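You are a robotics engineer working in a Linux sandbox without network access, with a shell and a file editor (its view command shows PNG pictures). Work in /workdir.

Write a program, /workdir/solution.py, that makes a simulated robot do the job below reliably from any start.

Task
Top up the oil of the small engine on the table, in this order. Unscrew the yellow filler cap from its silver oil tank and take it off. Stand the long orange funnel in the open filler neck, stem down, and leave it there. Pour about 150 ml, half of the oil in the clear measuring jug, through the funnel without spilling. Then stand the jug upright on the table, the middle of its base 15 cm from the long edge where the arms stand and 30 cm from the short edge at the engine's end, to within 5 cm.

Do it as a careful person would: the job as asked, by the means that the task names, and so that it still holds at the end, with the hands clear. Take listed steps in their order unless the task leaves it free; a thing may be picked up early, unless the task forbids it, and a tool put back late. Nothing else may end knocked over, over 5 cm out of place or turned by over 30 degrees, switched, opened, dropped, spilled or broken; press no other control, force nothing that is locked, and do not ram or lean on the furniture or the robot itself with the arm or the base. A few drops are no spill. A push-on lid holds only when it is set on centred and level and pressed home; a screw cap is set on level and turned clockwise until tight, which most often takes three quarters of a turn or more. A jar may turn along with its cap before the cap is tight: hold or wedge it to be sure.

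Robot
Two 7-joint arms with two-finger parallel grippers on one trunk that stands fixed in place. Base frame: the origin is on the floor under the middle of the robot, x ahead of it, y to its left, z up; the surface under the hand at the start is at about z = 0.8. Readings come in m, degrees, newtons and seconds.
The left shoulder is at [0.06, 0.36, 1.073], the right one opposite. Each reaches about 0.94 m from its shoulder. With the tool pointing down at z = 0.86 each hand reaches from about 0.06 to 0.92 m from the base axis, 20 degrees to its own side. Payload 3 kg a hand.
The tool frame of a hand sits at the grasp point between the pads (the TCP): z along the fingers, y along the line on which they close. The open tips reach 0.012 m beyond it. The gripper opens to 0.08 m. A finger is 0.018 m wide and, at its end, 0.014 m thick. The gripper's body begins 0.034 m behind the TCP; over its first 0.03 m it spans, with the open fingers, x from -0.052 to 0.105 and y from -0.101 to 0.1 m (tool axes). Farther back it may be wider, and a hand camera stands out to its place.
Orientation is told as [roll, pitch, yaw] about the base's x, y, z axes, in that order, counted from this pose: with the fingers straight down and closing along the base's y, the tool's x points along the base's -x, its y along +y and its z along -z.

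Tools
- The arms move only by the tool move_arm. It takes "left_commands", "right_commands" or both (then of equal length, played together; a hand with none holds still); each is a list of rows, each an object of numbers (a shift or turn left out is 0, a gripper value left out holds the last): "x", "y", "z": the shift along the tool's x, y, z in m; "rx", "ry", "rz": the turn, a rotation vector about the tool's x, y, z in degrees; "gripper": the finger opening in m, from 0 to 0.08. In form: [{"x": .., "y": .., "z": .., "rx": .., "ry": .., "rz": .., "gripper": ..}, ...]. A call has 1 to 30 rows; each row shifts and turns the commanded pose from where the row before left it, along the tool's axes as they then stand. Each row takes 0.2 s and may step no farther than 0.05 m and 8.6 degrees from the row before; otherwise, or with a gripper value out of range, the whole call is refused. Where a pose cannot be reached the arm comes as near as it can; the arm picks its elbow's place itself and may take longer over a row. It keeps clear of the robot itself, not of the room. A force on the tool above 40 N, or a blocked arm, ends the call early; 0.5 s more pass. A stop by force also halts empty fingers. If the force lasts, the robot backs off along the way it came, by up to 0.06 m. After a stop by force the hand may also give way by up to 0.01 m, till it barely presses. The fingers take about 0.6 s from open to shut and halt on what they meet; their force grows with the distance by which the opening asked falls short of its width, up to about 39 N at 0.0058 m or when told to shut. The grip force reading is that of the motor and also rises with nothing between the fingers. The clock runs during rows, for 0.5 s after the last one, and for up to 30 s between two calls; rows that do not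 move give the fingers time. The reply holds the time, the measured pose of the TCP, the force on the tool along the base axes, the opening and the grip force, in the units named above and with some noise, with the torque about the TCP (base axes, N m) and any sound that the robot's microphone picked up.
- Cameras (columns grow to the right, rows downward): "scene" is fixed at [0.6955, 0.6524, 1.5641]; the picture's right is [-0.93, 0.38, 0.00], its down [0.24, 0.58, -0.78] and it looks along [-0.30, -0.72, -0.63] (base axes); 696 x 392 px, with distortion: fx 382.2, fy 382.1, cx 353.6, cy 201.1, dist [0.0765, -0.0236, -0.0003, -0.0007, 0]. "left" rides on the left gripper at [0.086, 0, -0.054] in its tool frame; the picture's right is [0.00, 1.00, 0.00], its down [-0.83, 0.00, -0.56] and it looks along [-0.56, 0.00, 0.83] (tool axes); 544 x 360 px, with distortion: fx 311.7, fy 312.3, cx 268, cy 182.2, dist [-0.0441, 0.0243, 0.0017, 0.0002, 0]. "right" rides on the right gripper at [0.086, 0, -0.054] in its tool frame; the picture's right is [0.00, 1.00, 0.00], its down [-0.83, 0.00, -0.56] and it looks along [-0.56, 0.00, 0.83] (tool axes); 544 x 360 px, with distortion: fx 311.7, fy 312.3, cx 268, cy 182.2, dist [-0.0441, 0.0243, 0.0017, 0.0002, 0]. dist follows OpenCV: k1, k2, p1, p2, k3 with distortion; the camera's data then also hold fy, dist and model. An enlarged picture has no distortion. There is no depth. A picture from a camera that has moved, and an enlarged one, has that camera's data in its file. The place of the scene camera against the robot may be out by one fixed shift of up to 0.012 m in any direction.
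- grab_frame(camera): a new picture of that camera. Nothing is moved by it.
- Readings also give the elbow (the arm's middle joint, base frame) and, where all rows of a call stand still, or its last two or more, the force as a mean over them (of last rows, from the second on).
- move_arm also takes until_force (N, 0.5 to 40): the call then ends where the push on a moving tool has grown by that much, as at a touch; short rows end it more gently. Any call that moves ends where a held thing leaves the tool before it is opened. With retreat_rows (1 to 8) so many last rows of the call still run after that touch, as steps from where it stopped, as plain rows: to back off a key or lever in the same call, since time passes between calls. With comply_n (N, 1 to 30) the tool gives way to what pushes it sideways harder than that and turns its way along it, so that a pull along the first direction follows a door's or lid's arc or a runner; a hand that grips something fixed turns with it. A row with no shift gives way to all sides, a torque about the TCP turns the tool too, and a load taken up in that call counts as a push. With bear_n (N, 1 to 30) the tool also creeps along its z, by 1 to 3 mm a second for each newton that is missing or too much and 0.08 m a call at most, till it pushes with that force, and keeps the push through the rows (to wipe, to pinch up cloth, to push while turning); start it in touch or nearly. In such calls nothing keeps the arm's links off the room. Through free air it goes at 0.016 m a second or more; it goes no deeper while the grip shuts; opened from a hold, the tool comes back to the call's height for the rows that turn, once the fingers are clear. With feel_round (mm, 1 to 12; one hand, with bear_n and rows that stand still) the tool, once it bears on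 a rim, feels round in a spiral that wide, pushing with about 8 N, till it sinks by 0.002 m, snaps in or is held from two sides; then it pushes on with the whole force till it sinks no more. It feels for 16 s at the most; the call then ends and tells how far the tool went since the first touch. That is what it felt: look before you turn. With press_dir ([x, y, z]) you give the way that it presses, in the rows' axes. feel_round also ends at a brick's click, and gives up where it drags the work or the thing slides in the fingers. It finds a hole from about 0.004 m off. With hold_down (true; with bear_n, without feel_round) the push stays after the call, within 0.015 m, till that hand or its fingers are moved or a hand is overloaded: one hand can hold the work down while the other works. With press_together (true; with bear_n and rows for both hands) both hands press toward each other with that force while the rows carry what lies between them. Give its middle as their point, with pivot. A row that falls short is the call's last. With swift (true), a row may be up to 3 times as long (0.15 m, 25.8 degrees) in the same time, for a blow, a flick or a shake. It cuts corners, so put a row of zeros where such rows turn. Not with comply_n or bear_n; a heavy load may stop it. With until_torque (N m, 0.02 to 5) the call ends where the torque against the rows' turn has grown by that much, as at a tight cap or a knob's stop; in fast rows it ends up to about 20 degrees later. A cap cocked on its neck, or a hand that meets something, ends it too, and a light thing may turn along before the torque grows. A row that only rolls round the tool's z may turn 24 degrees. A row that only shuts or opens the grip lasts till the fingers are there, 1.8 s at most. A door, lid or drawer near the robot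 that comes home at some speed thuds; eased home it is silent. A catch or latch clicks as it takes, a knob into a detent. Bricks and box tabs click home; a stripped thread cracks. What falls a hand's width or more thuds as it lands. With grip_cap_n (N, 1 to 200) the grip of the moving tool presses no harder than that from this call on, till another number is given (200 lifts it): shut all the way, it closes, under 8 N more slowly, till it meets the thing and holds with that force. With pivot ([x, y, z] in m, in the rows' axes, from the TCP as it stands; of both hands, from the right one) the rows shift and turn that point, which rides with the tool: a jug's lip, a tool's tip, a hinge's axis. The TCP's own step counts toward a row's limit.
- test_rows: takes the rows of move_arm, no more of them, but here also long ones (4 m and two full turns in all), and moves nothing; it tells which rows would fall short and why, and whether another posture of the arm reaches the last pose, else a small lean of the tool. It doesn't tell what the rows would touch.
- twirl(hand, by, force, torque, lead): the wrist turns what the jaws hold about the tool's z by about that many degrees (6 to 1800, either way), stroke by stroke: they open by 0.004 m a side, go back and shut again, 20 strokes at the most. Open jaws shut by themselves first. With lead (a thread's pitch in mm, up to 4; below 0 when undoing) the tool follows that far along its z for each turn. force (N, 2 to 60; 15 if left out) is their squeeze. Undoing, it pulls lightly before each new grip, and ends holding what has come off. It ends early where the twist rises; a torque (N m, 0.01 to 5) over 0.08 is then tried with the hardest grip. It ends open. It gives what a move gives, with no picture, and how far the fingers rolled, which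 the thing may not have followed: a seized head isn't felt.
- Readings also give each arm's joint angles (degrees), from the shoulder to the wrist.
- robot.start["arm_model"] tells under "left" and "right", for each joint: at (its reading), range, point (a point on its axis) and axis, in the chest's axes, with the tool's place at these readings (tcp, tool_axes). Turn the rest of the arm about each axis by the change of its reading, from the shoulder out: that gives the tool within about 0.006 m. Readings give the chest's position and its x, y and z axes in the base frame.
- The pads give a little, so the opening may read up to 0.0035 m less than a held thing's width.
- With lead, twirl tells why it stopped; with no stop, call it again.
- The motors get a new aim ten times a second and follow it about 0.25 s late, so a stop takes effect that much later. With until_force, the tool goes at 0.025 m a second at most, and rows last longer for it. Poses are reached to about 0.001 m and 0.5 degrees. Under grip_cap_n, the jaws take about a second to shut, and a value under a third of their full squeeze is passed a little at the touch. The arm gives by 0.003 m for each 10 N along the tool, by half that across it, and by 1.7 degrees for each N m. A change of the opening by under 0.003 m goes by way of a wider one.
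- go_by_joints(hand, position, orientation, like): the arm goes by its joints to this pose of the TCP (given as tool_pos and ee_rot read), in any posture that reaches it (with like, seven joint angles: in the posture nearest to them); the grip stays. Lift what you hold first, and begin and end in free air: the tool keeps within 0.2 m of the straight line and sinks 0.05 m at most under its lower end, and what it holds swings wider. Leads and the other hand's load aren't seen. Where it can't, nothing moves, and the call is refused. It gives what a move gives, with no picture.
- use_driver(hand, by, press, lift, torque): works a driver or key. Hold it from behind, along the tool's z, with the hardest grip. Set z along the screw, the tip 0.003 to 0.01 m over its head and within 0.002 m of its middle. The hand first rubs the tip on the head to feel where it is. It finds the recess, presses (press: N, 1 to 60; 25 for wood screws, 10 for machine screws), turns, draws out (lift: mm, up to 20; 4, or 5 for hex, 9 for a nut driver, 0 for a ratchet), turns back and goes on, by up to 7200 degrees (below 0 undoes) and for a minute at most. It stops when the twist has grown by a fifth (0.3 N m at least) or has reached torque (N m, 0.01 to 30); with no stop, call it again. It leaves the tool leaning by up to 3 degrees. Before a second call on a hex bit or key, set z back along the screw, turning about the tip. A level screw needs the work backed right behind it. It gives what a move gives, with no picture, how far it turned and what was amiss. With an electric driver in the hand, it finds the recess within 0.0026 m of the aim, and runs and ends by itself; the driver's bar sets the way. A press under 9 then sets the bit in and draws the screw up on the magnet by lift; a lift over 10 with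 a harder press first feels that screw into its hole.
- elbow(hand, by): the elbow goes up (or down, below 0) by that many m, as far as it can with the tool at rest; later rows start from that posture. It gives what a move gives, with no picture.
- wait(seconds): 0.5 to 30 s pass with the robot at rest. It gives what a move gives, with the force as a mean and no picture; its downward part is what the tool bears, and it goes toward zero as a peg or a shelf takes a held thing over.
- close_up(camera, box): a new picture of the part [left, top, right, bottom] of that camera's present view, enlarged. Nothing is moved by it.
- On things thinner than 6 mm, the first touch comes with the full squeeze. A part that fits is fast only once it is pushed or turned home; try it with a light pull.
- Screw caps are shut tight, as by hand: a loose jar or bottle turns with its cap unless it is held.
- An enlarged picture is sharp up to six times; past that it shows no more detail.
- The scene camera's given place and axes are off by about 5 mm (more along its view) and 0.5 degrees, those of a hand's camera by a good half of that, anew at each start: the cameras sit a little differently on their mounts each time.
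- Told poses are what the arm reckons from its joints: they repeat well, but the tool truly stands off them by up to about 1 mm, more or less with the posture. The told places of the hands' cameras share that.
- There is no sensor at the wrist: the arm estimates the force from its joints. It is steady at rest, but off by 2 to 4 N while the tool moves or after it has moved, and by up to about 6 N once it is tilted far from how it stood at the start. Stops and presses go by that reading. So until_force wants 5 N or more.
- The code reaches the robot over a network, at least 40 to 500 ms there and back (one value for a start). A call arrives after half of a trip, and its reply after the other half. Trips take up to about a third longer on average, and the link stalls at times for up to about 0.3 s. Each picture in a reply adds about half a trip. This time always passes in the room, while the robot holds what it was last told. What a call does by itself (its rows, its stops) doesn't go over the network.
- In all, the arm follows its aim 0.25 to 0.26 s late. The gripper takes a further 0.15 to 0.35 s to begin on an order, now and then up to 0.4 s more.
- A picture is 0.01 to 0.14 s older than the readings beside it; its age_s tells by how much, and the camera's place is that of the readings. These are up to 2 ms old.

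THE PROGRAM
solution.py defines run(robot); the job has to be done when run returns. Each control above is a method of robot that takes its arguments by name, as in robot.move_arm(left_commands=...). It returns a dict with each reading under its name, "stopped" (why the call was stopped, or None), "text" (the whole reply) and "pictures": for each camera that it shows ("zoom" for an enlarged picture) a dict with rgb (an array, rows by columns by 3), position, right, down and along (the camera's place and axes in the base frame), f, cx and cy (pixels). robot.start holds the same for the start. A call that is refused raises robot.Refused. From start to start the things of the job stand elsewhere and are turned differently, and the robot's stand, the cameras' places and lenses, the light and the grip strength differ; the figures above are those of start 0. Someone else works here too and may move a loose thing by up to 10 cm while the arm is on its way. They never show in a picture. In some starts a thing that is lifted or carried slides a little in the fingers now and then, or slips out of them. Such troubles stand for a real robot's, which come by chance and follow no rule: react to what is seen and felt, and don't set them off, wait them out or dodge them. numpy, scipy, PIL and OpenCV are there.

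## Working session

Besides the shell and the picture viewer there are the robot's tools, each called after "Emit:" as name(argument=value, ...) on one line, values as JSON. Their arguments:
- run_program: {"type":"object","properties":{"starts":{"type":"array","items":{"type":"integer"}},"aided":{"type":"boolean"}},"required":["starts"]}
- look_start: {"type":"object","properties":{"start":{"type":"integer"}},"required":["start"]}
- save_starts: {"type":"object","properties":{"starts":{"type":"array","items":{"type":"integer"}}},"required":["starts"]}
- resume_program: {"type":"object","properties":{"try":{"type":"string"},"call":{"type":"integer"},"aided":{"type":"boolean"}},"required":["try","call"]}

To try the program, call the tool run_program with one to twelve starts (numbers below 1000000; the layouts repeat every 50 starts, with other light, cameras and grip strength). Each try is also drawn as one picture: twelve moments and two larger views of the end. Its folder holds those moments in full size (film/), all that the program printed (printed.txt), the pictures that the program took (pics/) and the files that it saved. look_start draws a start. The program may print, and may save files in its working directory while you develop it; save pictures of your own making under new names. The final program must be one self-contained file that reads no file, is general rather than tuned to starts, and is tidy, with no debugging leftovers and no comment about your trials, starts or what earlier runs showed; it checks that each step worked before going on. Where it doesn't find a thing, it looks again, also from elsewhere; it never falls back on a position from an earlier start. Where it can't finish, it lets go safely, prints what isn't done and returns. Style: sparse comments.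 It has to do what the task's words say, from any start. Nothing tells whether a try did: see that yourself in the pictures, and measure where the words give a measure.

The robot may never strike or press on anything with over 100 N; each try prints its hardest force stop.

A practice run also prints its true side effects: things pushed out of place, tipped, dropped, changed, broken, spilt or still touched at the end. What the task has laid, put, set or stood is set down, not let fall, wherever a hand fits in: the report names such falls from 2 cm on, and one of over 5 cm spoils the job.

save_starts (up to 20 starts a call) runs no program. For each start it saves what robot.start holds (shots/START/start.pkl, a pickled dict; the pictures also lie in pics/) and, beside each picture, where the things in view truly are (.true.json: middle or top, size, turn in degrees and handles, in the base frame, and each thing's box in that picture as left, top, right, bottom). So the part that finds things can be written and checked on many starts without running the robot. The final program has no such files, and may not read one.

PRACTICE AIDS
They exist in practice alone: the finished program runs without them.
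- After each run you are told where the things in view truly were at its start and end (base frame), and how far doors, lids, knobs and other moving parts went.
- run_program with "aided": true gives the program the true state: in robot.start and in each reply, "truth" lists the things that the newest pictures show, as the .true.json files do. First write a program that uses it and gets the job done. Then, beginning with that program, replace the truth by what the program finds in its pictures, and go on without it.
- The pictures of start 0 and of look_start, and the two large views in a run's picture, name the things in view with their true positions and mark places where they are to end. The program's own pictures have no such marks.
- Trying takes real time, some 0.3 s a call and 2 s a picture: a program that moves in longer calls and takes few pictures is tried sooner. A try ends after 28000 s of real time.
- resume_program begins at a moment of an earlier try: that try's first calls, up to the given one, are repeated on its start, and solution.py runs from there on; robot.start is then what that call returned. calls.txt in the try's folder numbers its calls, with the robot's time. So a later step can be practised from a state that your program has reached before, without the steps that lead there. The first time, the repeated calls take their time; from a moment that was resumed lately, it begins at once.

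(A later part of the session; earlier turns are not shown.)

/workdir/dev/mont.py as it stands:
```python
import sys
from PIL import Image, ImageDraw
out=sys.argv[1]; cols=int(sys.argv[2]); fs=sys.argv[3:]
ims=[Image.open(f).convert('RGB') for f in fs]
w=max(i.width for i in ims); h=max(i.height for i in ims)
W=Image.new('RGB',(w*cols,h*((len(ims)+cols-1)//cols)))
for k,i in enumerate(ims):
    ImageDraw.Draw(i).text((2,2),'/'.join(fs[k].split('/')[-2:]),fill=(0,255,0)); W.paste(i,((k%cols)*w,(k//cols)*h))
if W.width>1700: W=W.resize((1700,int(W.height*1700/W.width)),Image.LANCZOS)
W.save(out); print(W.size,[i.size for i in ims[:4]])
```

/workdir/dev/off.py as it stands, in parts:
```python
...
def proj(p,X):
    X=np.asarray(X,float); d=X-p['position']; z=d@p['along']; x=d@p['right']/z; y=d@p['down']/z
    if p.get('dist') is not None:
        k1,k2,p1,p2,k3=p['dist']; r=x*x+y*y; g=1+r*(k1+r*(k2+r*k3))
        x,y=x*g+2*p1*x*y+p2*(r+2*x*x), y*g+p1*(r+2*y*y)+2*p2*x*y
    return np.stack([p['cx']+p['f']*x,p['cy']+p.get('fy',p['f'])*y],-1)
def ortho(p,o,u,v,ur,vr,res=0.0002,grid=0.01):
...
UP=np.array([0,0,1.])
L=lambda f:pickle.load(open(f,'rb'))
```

Emit:
resume_program(try="runs/009_start0", call=101)

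```text
start 0: the program ran to its end; ended at 193 s after 56 calls; force stops 0; side effects: jug tipped; jug is still touched; picture: runs/010_start0/film.png
truly, at the start (base frame, m): engine oil sump middle [0.66, -0.17, 0.94], turned -90.0 degrees; long funnel middle [0.584, 0.243, 0.824], turned 118.0 degrees; oil filler neck top [0.7, -0.17, 0.947], turned -90.0 degrees; measuring jug middle [0.332, 0.111, 0.872], turned 122.0 degrees; table front strip top [0.305, 0.35, 0.8], turned -90.0 degrees; air filter latch middle [0.788, -0.378, 1.131], turned to 0.0 degrees (shut 0.0, open 90.0); oil filler cap middle [0.7, -0.17, 1.021], turned -90.0 degrees; throttle lever middle [0.798, -0.247, 1.127], turned to -0.0 degrees (shut 0.0, open 40.0); sooty spark plug middle [0.799, -0.17, 1.15], turned -90.0 degrees; air filter lid middle [0.831, -0.338, 1.118], turned to -0.0 degrees (shut 0.0, open 105.0); choke lever middle [0.798, -0.265, 1.047], turned to -0.0 degrees (shut 0.0, open 40.0); release button middle [0.653, -0.405, 0.928], slid to -0.0 (shut 0.0, open 0.004); oil drain valve middle [0.608, -0.216, 0.894], turned to 0.0 degrees (shut 0.0, open 90.0); used oil filter middle [0.705, -0.275, 0.896], turned -90.0 degrees; battery master switch middle [0.649, -0.351, 0.865], turned to 0.0 degrees (shut 0.0, open 90.0)
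truly, at the end (base frame, m): engine oil sump middle [0.66, -0.17, 0.94], turned -90.0 degrees; long funnel middle [0.697, -0.164, 1.074], turned 125.0 degrees; oil filler neck top [0.7, -0.17, 0.947], turned -90.0 degrees; measuring jug middle [0.783, -0.085, 1.238], turned 39.0 degrees; table front strip top [0.305, 0.35, 0.8], turned -90.0 degrees; sooty spark plug middle [0.799, -0.17, 1.15], turned -90.0 degrees; oil drain valve middle [0.608, -0.216, 0.894], turned to 0.0 degrees (shut 0.0, open 90.0); throttle lever middle [0.798, -0.247, 1.127], turned to -0.0 degrees (shut 0.0, open 40.0); oil filler cap middle [0.533, -0.041, 0.809], turned -118.0 degrees; oil pressure needle middle [0.654, -0.346, 0.965], turned to -0.0 degrees (shut 0.0, open 270.0); choke lever middle [0.798, -0.265, 1.047], turned to -0.0 degrees (shut 0.0, open 40.0); air filter lid middle [0.831, -0.338, 1.118], turned to -0.0 degrees (shut 0.0, open 105.0); used oil filter middle [0.705, -0.275, 0.896], turned -90.0 degrees; air filter latch middle [0.788, -0.378, 1.131], turned to 0.0 degrees (shut 0.0, open 90.0); oil drain pan middle [0.515, -0.36, 0.821], turned -90.0 degrees; battery master switch middle [0.649, -0.351, 0.865], turned to 0.0 degrees (shut 0.0, open 90.0)
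truly, parts that move: air filter latch turns from 0 (shut) to 90 (open) degrees: 0 at the start, 0 to 0 on the way, 0 at the end; throttle lever turns from 0 (shut) to 40 (open) degrees: -0 at the start, -0 to -0 on the way, -0 at the end; air filter lid turns from 0 (shut) to 105 (open) degrees: -0 at the start, -0 to -0 on the way, -0 at the end; choke lever turns from 0 (shut) to 40 (open) degrees: -0 at the start, -0 to -0 on the way, -0 at the end; release button slides from 0 (shut) to 4 (open) mm: -0 at the start, -0 to -0 on the way, -0 at the end; oil drain valve turns from 0 (shut) to 90 (open) degrees: 0 at the start, 0 to 0 on the way, 0 at the end; battery master switch turns from 0 (shut) to 90 (open) degrees: 0 at the start, 0 to 0 on the way, 0 at the end; compression needle turns from 0 (shut) to 270 (open) degrees: -0 at the start, -0 to -0 on the way, -0 at the end
151.3 [52] right [ 0.7491 -0.08    1.299 ] [ 0.3  1.3 -0. ] 0.1 [-101.9, -31.5, 101.3, 84.5, 68.9, 55.0, 3.6] [0.8, -2.5, -3.5] [0.15, 0.14, 0.26] 0.0029 
152.6 [57, 62, 67] right [ 0.7309 -0.0976  1.3189] [-0.4  1.2  0.1] 0.4 [-90.0, -22.0, 96.9, 95.8, 80.9, 41.4, -11.6] [1.2, 1.5, -2.8] [-0.14, 0.07, 0.0] 0.0029 
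160.5 [62, 57, 52] right [ 0.7487 -0.08    1.2992] [-0.1  1.3  0.2] 0.4 [-101.2, -32.0, 100.2, 85.0, 70.1, 55.1, 2.8] [0.0, 0.4, -1.7] [-0.11, 0.14, -0.05] 0.0029 
165.4 [59, 66, 73] right [ 0.7236 -0.1061  1.325 ] [0.2 0.6 0.3] 0.2 [-85.1, -16.4, 95.7, 99.3, 86.8, 35.5, -20.6] [1.7, -0.7, -1.8] [-0.06, 0.11, 0.19] 0.0029 
171.9 [66, 59, 52] right [ 0.749  -0.0805  1.2993] [0.2 0.8 0.3] 0.3 [-101.4, -31.7, 100.6, 85.0, 69.8, 54.9, 2.9] [0.4, 0.4, -3.4] [0.05, 0.06, 0.13] 0.0029 
177.7 [59, 66, 73, 78, 83, 88, 92] right [ 0.6968 -0.1341  1.3356] [ 0.7 -0.2  0.1] 0.4 [-57.6, -12.3, 68.7, 108.9, 118.6, 37.7, -51.7] [-0.9, -0.6, -1.4] [0.01, 0.05, 0.05] 0.0029 
189.5 [84, 76, 68, 60, 52] right [ 0.7483 -0.0807  1.2993] [-0.5  0.6  0.3] 0.1 [-22.3, 15.6, 48.5, 89.6, 9.4, 33.9, 30.5] [-1.4, -1.4, 0.2] [0.07, -0.08, 0.13] 0.0029
```

```bash
cd /workdir; cat > /tmp/a.py <<'E'
exec(open('/workdir/dev/off.py').read())
import glob
ims=[]
for f in sorted(glob.glob('runs/010_start0/g1*.pkl')):
    p=L(f); im=ortho(p,[0.637,-0.1345,0],[0,-1,0],UP,(-0.008,0.008),(0.86,0.935),res=0.0002,grid=0.01); ims.append(im)
    zs=np.arange(0.87,0.9285,0.0001); ys=np.arange(-0.0015,0.0015,0.0002)
    X=np.array([0.637,-0.1345,0])+zs[:,None,None]*UP+ys[None,:,None]*np.array([0,1,0]); m=proj(p,X).astype(np.float32)
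    c=cv2.remap(p['rgb'],m[...,0],m[...,1],cv2.INTER_LINEAR).astype(float).mean(1)
    s=(c[:,1]-c[:,2])/c[:,0]; k=np.where(s>0.25)[0].max()
    print(p['t'],round(zs[k]*1000,1))
cv2.imwrite('view/a.png',np.hstack(ims))
E
python /tmp/a.py; R=runs/010_start0; python dev/mont.py view/b.png 2 $R/s1.png $R/s1r.png $R/s2.png $R/endr.png
```

```text
151.3 928.4
152.6 928.4
153.9 928.4
155.1 928.4
156.7 928.4
157.9 928.4
160.5 928.4
161.8 928.4
163.0 928.4
165.4 928.4
166.7 928.4
167.9 928.4
169.3 928.4
171.9 928.4
173.1 928.4
174.4 928.4
177.7 928.4
179.6 928.4
181.5 928.4
183.5 928.4
185.4 928.4
189.5 928.4
191.3 928.4
(1088, 720) [(544, 358), (544, 360), (544, 360), (544, 360)]
```

View /workdir/view/a.png

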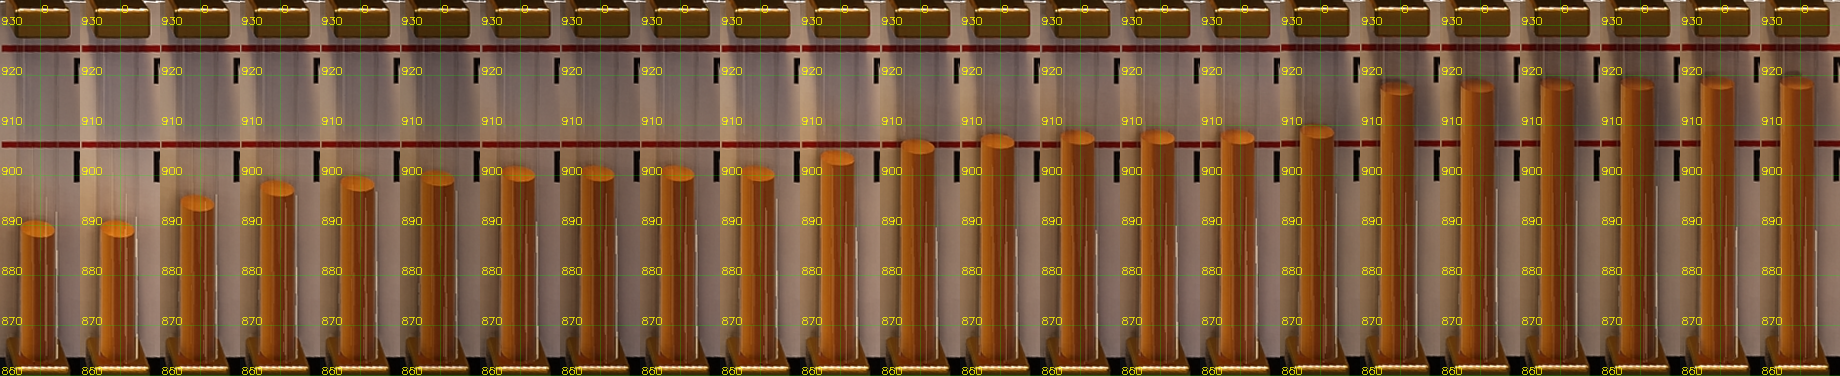

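View /workdir/view/b.png

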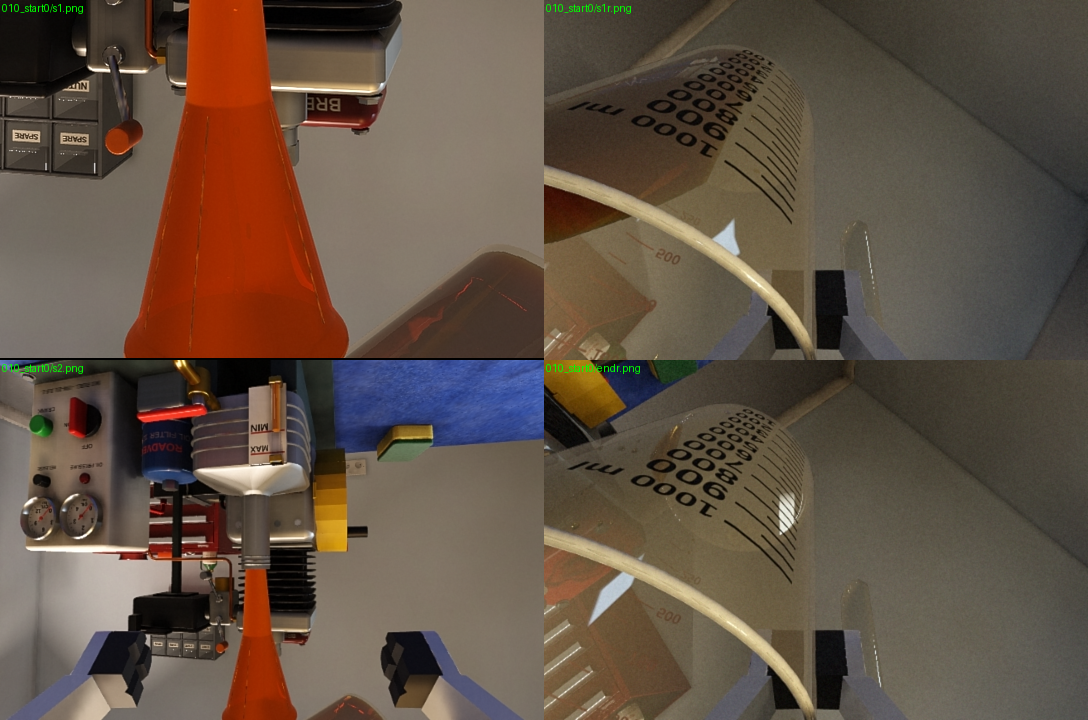

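```bash
cd /workdir; cat > /tmp/a.py <<'E'
exec(open('/workdir/dev/off.py').read())
import glob
from scipy.optimize import least_squares
def level(p):
    zs=np.arange(0.872,0.925,0.0001); ys=np.arange(-0.001,0.001,0.0002)
    X=np.array([0.637,-0.135,0])+zs[:,None,None]*UP+ys[None,:,None]*np.array([0,1,0]); m=proj(p,X).astype(np.float32)
    c=cv2.remap(p['rgb'],m[...,0],m[...,1],cv2.INTER_LINEAR).astype(float).mean(1)
    s=(c[:,1]-c[:,2])/c.sum(1); lo=np.median(s[-40:]); hi=np.median(s[:100]); k=np.argmax(s<(lo+hi)/2)
    return zs[k]*1000
A=np.array([(L(f)['t']+0.1,level(L(f))) for f in sorted(glob.glob('runs/010_start0/g1*.pkl'))]); print(A.T)
names=['g59_0']+['g%s_%d'%(t,i) for t in (61,63,65,66.5) for i in range(3)]+['gend0','gend1']
tt=[165,176.4,179.8,183,187.6,191,194.3,198.9,202.3,205.6,210.2,213.6,216.9,222.6,228.4]
Bb=np.array([tt,[level(L('runs/009_start0/'+n+'.pkl')) for n in names]]).T; print(Bb.T)
k=298/(A[-1,1]-A[0,1]); print('ml/mm',k)
A[:,1]=(A[:,1]-A[0,1])*k; Bb[:,1]=(Bb[:,1]-Bb[0,1])*k; A=A[:16]
def prof(calls,a0):
    kt=[0];ka=[a0]
    for end,n,a in calls: kt+=[end-0.5-0.15-0.2*n+0.25,end-0.5-0.15+0.25]; ka+=[ka[-1],a]
    return kt,ka
PA=prof([(152.6,3,67),(160.5,3,52),(165.4,3,73),(171.9,3,52)],52); PB=prof([(176.3,3,61),(187.5,3,63),(198.8,3,65),(210.1,3,66.5),(222.5,8,48)],59)
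def sim(x,P,tt):
    V=0; F=0; G=[]; ts=np.arange(tt[0],tt[-1]+1,0.04)
    for t in ts:
        d=np.interp(t,*P)-x[0]; e=max(0,x[1]*d-x[2]*d*abs(d)-V); q=x[3]*(e/30)**x[4]; V+=q*.04; F+=(q-F/x[5])*.04; G.append(V-F)
    return np.interp(tt,ts,G)
o=least_squares(lambda x:np.r_[sim(x,PA,A[:,0])-A[:,1],sim(x,PB,Bb[:,0])-Bb[:,1]],[58,18,.1,5,2.5,.3],bounds=([50,5,-1,0,1,.06],[65,40,1,50,4,3])); print(o.x,np.round(o.fun,1)); print(A[:,1],Bb[:,1])
E
python /tmp/a.py; grep -n . runs/010_start0/calls.txt | sed -n 100,125p
```

```text
[[151.4 152.7 154.  155.2 156.8 158.  160.6 161.9 163.1 165.5 166.8 168.  169.4 172.  173.2 174.5 177.8 179.7 181.6 183.6 185.5 189.6 191.4]
 [891.3 891.3 896.2 899.2 900.2 901.1 902.1 902.1 902.1 902.1 905.1 907.4 908.4 909.2 909.2 909.3 910.3 918.6 919.1 919.4 919.5 919.7 919.7]]
[[165.  176.4 179.8 183.  187.6 191.  194.3 198.9 202.3 205.6 210.2 213.6 216.9 222.6 228.4]
 [891.4 891.4 892.1 892.7 893.2 895.  895.9 896.8 898.6 899.7 900.4 901.4 902.  902.6 902.5]]
ml/mm 10.492957746480057
[59.8493 21.83    0.4257  5.1926  1.7575  0.8048] [ 0.  11.5 -0.1 -6.3  2.   0.8 -0.8 -0.3 -0.2  6.4  1.3 -4.6 -1.9  1.   1.7  0.8  0.   0.7  0.8 -1.1  0.   1.2  0.7 -0.2  0.4 -2.4 -2.4  0.4  0.7 -1.   0.1]
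[  0.       0.      51.4155  82.8944  93.3873 102.831  113.3239 113.3239 113.3239 113.3239 144.8028 168.9366 179.4296 187.8239 187.8239 188.8732] [  0.       0.       7.3451  13.6408  18.8873  37.7746  47.2183  56.662   75.5493  87.0915  94.4366 104.9296 111.2254 117.5211 116.4718]
100:100 147.1 s grab_frame
101:101 150.4 s go_by_joints
102:102 151.3 s move_arm
103:103 151.4 s close_up
104:104 152.6 s move_arm
105:105 152.7 s close_up
106:106 153.9 s wait
107:107 154.0 s close_up
108:108 155.1 s wait
109:109 155.2 s close_up
110:110 155.4 s grab_frame
111:111 155.5 s close_up
112:112 156.7 s wait
113:113 156.8 s close_up
114:114 157.9 s wait
115:115 158.0 s close_up
116:116 159.2 s wait
117:117 160.5 s move_arm
118:118 160.6 s close_up
119:119 161.8 s wait
120:120 161.8 s close_up
121:121 163.0 s wait
122:122 163.1 s close_up
123:123 164.2 s wait
124:124 165.4 s move_arm
125:125 165.5 s close_up
```

```bash
cd /workdir; cat > /tmp/a.py <<'E'
exec(open('/workdir/dev/off.py').read())
for s in range(30):
    o=L(f'shots/{s}/start.pkl'); p=o['pictures']['left']
    print(s,o['left_tool_pos'],o['left_ee_rot'],o['right_tool_pos'],o['right_ee_rot'],o['chest position'],p['f'],p['rgb'].shape, np.round(o['pictures']['scene']['position'],2))
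print(o.keys()); print(o['text'][:1500])
E
python /tmp/a.py; cat runs/008_start0/printed.txt | cut -c1-420; python dev/mont.py view/a.png 3 shots/{1,3,5,8,12,13,18,21,27}/pics/000_scene.png
```

```text
0 [0.4716, 0.1129, 1.3648] [0.0, 0.0, 0.0] [0.4746, -0.2918, 1.274] [0.0, -0.1, 0.0] [0.0001, 0.0, 1.0729] 311.7 (360, 544, 3) [0.7  0.65 1.56]
1 [0.41, -0.0125, 1.3498] [0.0, 0.0, 0.0] [0.4454, -0.4197, 1.3009] [-0.1, -0.1, 0.0] [0.0001, -0.0001, 1.0731] 311.7 (360, 544, 3) [1.3  0.44 2.28]
2 [0.5711, 0.2235, 1.3272] [0.0, 0.0, 0.0] [0.5606, -0.2449, 1.2939] [0.0, 0.1, 0.0] [-0.0, 0.0, 1.0732] 311.7 (360, 544, 3) [0.87 0.37 1.71]
3 [0.4659, 0.1355, 1.3526] [0.0, 0.0, -0.1] [0.6025, -0.3159, 1.316] [0.0, 0.0, 0.0] [-0.0, -0.0001, 1.073] 311.7 (360, 544, 3) [0.65 0.67 1.61]
4 [0.5789, 0.2248, 1.3249] [-0.1, -0.2, 0.0] [0.5433, -0.2753, 1.2612] [0.0, 0.0, 0.0] [0.0003, 0.0, 1.0729] 311.7 (360, 544, 3) [0.23 0.78 1.48]
5 [0.4845, -0.0044, 1.2956] [0.0, 0.0, -0.1] [0.4325, -0.4339, 1.355] [0.0, 0.0, 0.0] [0.0, 0.0, 1.0731] 311.7 (360, 544, 3) [ 0.15 -0.78  1.55]
6 [0.4853, -0.0115, 1.279] [0.0, 0.0, 0.0] [0.4412, -0.4622, 1.3418] [0.0, 0.0, 0.0] [-0.0, -0.0001, 1.0731] 311.7 (360, 544, 3) [ 0.63 -0.81  1.55]
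7 [0.4844, 0.0185, 1.2997] [0.0, 0.1, -0.1] [0.5176, -0.4435, 1.3208] [0.0, 0.0, 0.0] [-0.0001, 0.0, 1.0731] 311.7 (360, 544, 3) [ 0.87 -0.27  1.79]
8 [0.5285, 0.1329, 1.2805] [0.0, 0.0, 0.1] [0.5449, -0.3838, 1.3605] [0.0, 0.0, 0.0] [0.0, 0.0001, 1.0729] 311.7 (360, 544, 3) [ 0.98 -0.06  1.78]
9 [0.4752, 0.0965, 1.3585] [0.0, 0.1, 0.0] [0.4327, -0.2956, 1.3134] [0.0, 0.0, 0.0] [0.0, -0.0002, 1.0732] 311.7 (360, 544, 3) [ 0.16 -0.69  1.5 ]
10 [0.525, 0.0183, 1.2597] [0.0, 0.0, 0.0] [0.4282, -0.3507, 1.3179] [0.0, 0.0, 0.0] [-0.0002, -0.0, 1.073] 311.7 (360, 544, 3) [0.88 0.72 1.88]
11 [0.4101, 0.0223, 1.3424] [0.0, 0.0, 0.0] [0.4791, -0.4082, 1.272] [0.0, 0.0, 0.0] [0.0001, -0.0003, 1.073] 311.7 (360, 544, 3) [0.74 0.48 1.64]
12 [0.4807, 0.1794, 1.2991] [0.0, 0.0, -0.1] [0.5136, -0.2291, 1.2741] [0.0, 0.0, 0.0] [0.0001, -0.0, 1.073] 311.7 (360, 544, 3) [0.72 0.69 1.59]
13 [0.5429, 0.2423, 1.3355] [0.0, 0.0, 0.0] [0.5004, -0.2235, 1.3237] [0.0, 0.0, 0.0] [0.0001, 0.0, 1.0731] 311.7 (360, 544, 3) [1.04 0.36 1.57]
14 [0.4698, 0.1203, 1.3223] [0.0, 0.0, 0.0] [0.4369, -0.2926, 1.3051] [0.0, 0.0, 0.0] [0.0002, 0.0, 1.073] 311.7 (360, 544, 3) [ 0.75 -0.66  1.51]
15 [0.4688, 0.1247, 1.2657] [0.0, 0.0, -0.1] [0.4771, -0.364, 1.2975] [0.0, 0.0, 0.0] [0.0001, -0.0, 1.073] 311.7 (360, 544, 3) [ 0.12 -0.96  1.77]
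16 [0.5591, 0.0233, 1.2598] [0.0, 0.0, 0.0] [0.4238, -0.3306, 1.3601] [0.0, 0.0, -0.1] [-0.0001, 0.0, 1.0731] 311.7 (360, 544, 3) [ 0.74 -0.7   1.53]
17 [0.335, -0.0216, 1.3518] [0.0, 0.0, 0.0] [0.5069, -0.4484, 1.3485] [0.0, 0.0, 0.0] [0.0, -0.0001, 1.0729] 311.7 (360, 544, 3) [1.19 0.33 1.87]
18 [0.5415, 0.1121, 1.2928] [0.0, 0.1, 0.1] [0.4225, -0.4059, 1.323] [0.0, 0.0, 0.0] [0.0, -0.0, 1.0731] 311.7 (360, 544, 3) [1.   0.41 2.02]
19 [0.4847, 0.0195, 1.3096] [0.0, 0.0, 0.0] [0.3612, -0.4173, 1.2697] [0.0, 0.0, 0.0] [0.0001, -0.0, 1.0732] 311.7 (360, 544, 3) [ 0.65 -0.54  1.76]
20 [0.4843, 0.0252, 1.3194] [0.0, 0.2, 0.1] [0.5626, -0.3838, 1.2635] [0.0, -0.1, 0.0] [0.0001, -0.0002, 1.073] 311.7 (360, 544, 3) [0.35 0.58 1.61]
21 [0.5063, 0.1566, 1.3293] [0.0, 0.0, 0.0] [0.448, -0.2549, 1.3535] [0.0, 0.0, 0.0] [-0.0001, -0.0002, 1.0731] 311.7 (360, 544, 3) [0.76 0.69 1.52]
22 [0.5694, 0.1603, 1.3131] [0.0, 0.0, 0.0] [0.4627, -0.3006, 1.2804] [0.0, 0.1, 0.0] [-0.0001, 0.0, 1.0728] 311.7 (360, 544, 3) [ 1.02 -0.06  1.71]
23 [0.4099, 0.0232, 1.3307] [0.0, 0.0, 0.0] [0.5736, -0.3954, 1.3042] [0.0, 0.0, 0.0] [-0.0001, 0.0001, 1.0731] 311.7 (360, 544, 3) [0.33 0.52 1.66]
24 [0.4847, -0.0005, 1.277] [0.0, 0.0, 0.0] [0.3831, -0.364, 1.2709] [0.0, 0.1, 0.0] [0.0002, 0.0001, 1.073] 311.7 (360, 544, 3) [1.09 0.22 1.5 ]
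25 [0.4791, 0.0779, 1.2947] [0.0, 0.0, 0.0] [0.4448, -0.4625, 1.3291] [0.0, 0.0, 0.0] [0.0002, 0.0001, 1.0729] 311.7 (360, 544, 3) [ 1.   -0.09  1.71]
26 [0.5098, 0.1536, 1.2749] [0.0, 0.0, 0.0] [0.5651, -0.2632, 1.3176] [0.0, 0.0, 0.0] [0.0001, -0.0, 1.0732] 311.7 (360, 544, 3) [0.8  0.56 1.63]
27 [0.5439, 0.0622, 1.2717] [0.0, 0.0, 0.0] [0.3926, -0.4129, 1.345] [0.0, 0.0, 0.0] [-0.0, -0.0001, 1.0729] 311.7 (360, 544, 3) [ 0.1  -0.77  1.6 ]
28 [0.536, 0.1108, 1.2822] [0.0, 0.0, 0.0] [0.4711, -0.3847, 1.3298] [0.0, 0.0, 0.0] [-0.0, 0.0001, 1.073] 311.7 (360, 544, 3) [0.94 0.1  1.7 ]
29 [0.4925, 0.1496, 1.288] [0.0, -0.1, 0.0] [0.5008, -0.32, 1.3511] [0.0, 0.0, 0.0] [0.0, -0.0001, 1.0729] 311.7 (360, 544, 3) [0.43 0.71 1.53]
dict_keys(['stopped', 'text', 'time', 'left_tool_pos', 'left_ee_rot', 'left_force', 'left_torque', 'left_opening', 'left_grip_force', 'left_joint angles', 'left_elbow', 'right_tool_pos', 'right_ee_rot', 'right_force', 'right_torque', 'right_opening', 'right_grip_force', 'right_joint angles', 'right_elbow', 'chest position', 'chest axes', 'pictures', 'arm_model'])
time: 0.0
left_tool_pos: [0.4925, 0.1496, 1.288]
left_ee_rot: [0.0, -0.1, 0.0]
left_force: [0.0, 0.0, 0.0]
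left_torque: [0.0, 0.0, 0.0]
left_opening: 0.0801
left_grip_force: 0.0
left_joint angles: [17.9, -12.7, 6.9, 100.6, 1.4, 91.9, 24.7]
left_elbow: [0.0669, 0.3469, 1.3992]
right_tool_pos: [0.5008, -0.32, 1.3511]
right_ee_rot: [0.0, 0.0, 0.0]
right_force: [0.0, 0.0, 0.0]
right_torque: [0.0, 0.0, 0.0]
right_opening: 0.0801
right_grip_force: 0.1
right_joint angles: [-0.8, -15.5, 4.8, 93.7, 1.3, 101.7, 4.0]
right_elbow: [0.0549, -0.3529, 1.3989]
chest position: [0.0, -0.0001, 1.0729]
chest axes: [[1.0, 0.0, 0.0], [0.0, 1.0, 0.0], [0.0, 0.0, 1.0]]
dict_keys(['stopped', 'text', 'time', 'left_tool_pos', 'left_ee_rot', 'left_force', 'left_torque', 'left_opening', 'left_grip_force', 'left_joint angles', 'left_elbow', 'right_tool_pos', 'right_ee_rot', 'right_force', 'right_torque', 'right_opening', 'right_grip_force', 'right_joint angles', 'right_elbow', "right joints allow a turn about the tool's z of", 'chest position', 'chest axes', 'truth', 'pictures', 'arm_mod
70.6  left [0.2974 0.5493 1.2984] [-2.6 -0.7 -1.6] 0.5 [5.3, -48.9, -23.5, 122.0, -17.7, 103.4, -15.1] [0.0, -0.6, 0.4] [0.03, -0.2, 0.01] 0.08 
74.0  right [ 0.5283 -0.0392  0.8332] [-1.7  0.8  1.2] 0.4 [13.1, 26.9, 20.6, 122.8, -16.8, 33.1, 45.6] [0.8, -0.6, 1.7] [0.04, -0.04, 0.03] 0.0383 
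76.7  right [ 0.5287 -0.0394  0.8127] [-1.3  0.6 10.7] 0.4 [14.1, 29.5, 19.3, 122.3, -18.2, 31.1, 46.5] [-1.0, -0.5, 0.0] [0.09, -0.22, 0.04] 0.0383 stopped in row 10 (right hand): the force on the tool changed by as much as was asked; the commanded pose now lies on the row's line, as far along as the tool got
77.9 grip 0.0603 0.0 [0. 0. 0.] [-0.7, -0.3, -1.0] 
80.1  right [ 0.5292 -0.041   1.0622] [-0.8 -1.   0.2] 0.1 [8.9, 4.4, 25.8, 114.9, -2.0, 61.4, 35.4] [0.4, 0.2, -0.8] [0.02, 0.01, 0.05] 0.0603 
{'name': 'oil filler cap', 'centre': [0.533, -0.041, 0.809], 'size': [0.039, 0.039, 0.018], 'yaw': -118.0, 'tilt': 0, 'foot_top_z': [0.8, 0.818]}
82.2  right [0.6007 0.1682 1.0096] [-0.6 -0.6  0.6] 0.3 [17.0, 38.2, 31.8, 83.1, -2.0, 50.2, 12.7] [3.3, -1.6, -0.8] [0.25, 0.11, 0.14] 0.0603 
84.0  right [0.5963 0.2158 0.8902] [-0.1 -0.2  0.7] 0.3 [23.6, 52.8, 29.0, 76.6, -7.6, 41.8, 15.6] [2.3, -1.0, 1.7] [0.13, 0.06, 0.37] 0.0603 
87.9  right [0.5945 0.2403 0.8284] [ 0.7 -1.1  3.2] 0.4 [28.2, 62.0, 26.7, 68.6, -8.7, 39.9, 15.9] [1.8, -0.5, 0.2] [0.11, -0.05, 0.18] 0.0603 stopped in row 7 (right hand): the force on the tool changed by as much as was asked; the commanded pose now lies on the row's line, as far along as the tool got
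89.3 grip 0.0299 39.2 [ 0.  -0.1  0. ] [1.8, -1.8, 0.7] 
91.1  right [0.5956 0.2229 0.8707] [-0.1 -0.4 -0.4] 0.4 [25.1, 55.4, 28.1, 74.6, -7.6, 41.1, 15.2] [1.6, -0.2, 0.7] [0.03, -0.01, 0.07] 0.0299 
94.1  right [ 0.55   -0.0223  1.1984] [ 0.  -2.3 -1.6] 0.4 [-8.2, 0.0, 37.1, 103.2, 21.1, 69.3, -6.8] [2.2, -0.7, -0.5] [0.14, 0.08, 0.11] 0.0299 
{'name': 'long funnel', 'centre': [0.54, -0.02, 1.194], 'size': [0.092, 0.08, 0.242], 'yaw': 118.0, 'tilt': 81, 'foot_top_z': [1.136, 1.252]}
solution.py:128: UserWarning: Gimbal lock detected. Setting third angle to zero since it is not possible to uniquely determine all angles.
  Rr.goq(c+[-0.12,0,1.25],Ri,like=[-18,14,26,122,119,58,-145])
goq [9.6, -20.3, 0.4, 136.7, 113.8, 50.9, -124.8] 98.0
99.6  right [ 0.7001 -0.171   1.1776] [ 0.1 -1.   0.6] 0.2 [8.0, 4.5, -1.1, 119.3, 116.4, 56.5, -131.9] [1.4, -0.4, 1.3] [-0.03, -0.24, 0.26] 0.0299 
{'name': 'long funnel', 'centre': [0.698, -0.163, 1.168], 'size': [0.092, 0.08, 0.242], 'yaw': 125.0, 'tilt': 0, 'foot_top_z': [1.047, 1.289]}
goq left [ 0.5595 -0.0299  1.1774] [-0.     -0.0004  0.0001] want [ 61.  -4. -24. 120.   6.  28. -12.] got [57.1, -3.9, -19.2, 120.3, 6.8, 28.2, -12.4] None 102.5
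goq left [0.7175 0.028  1.1772] [ 0.0002  0.0001 -0.0001] want [ 27.  29. -12.  70.  42.  78. -86.] got [25.1, 28.7, -9.4, 69.3, 40.3, 77.4, -85.3] None 105.3
110.5  right [ 0.7001 -0.17    1.0829] [ 0.1  0.  22.9] 0.0 [7.2, 12.5, -1.1, 122.1, 121.6, 62.2, -142.4] [0.9, 0.0, 0.6] [-0.04, -0.12, 0.26] 0.0299 stopped in row 21 (right hand): the force on the tool changed by as much as was asked; the commanded pose now lies on the row's line, as far along as the tool got
111.9 grip 0.0699 0.2 [0. 0. 0.] [-0.4, -0.3, 0.8] 
113.7  right [ 0.6483 -0.2435  1.0831] [-0.2  0.2  0.2] 0.1 [2.2, 4.5, -5.3, 133.3, 115.0, 69.4, -142.2] [0.2, -2.3, 1.8] [-0.12, -0.23, 0.35] 0.0699 
{'name': 'long funnel', 'centre': [0.697, -0.164, 1.074], 'size': [0.092, 0.08, 0.242], 'yaw': 125.0, 'tilt': 2, 'foot_top_z': [0.951, 1.197]}
goq left [ 0.5134 -0.0973  1.0513] [ 0.0003 -0.0002  0.0002] want [ 53.  10.  -7. 115. -15.  38.  40.] got [57.1, 9.8, -10.8, 115.0, -13.2, 37.9, 38.6] None 117.9
123.0  left [0.2991 0.5505 1.2989] [-0.9  0.5 -1.1] 0.4 [28.5, -58.1, -31.6, 120.3, -28.3, 110.6, -0.6] [1.8, -0.5, 0.6] [-0.05, 0.16, -0.02] 0.08 
(1700, 957) [(696, 392), (696, 392), (696, 392), (696, 392)]
```

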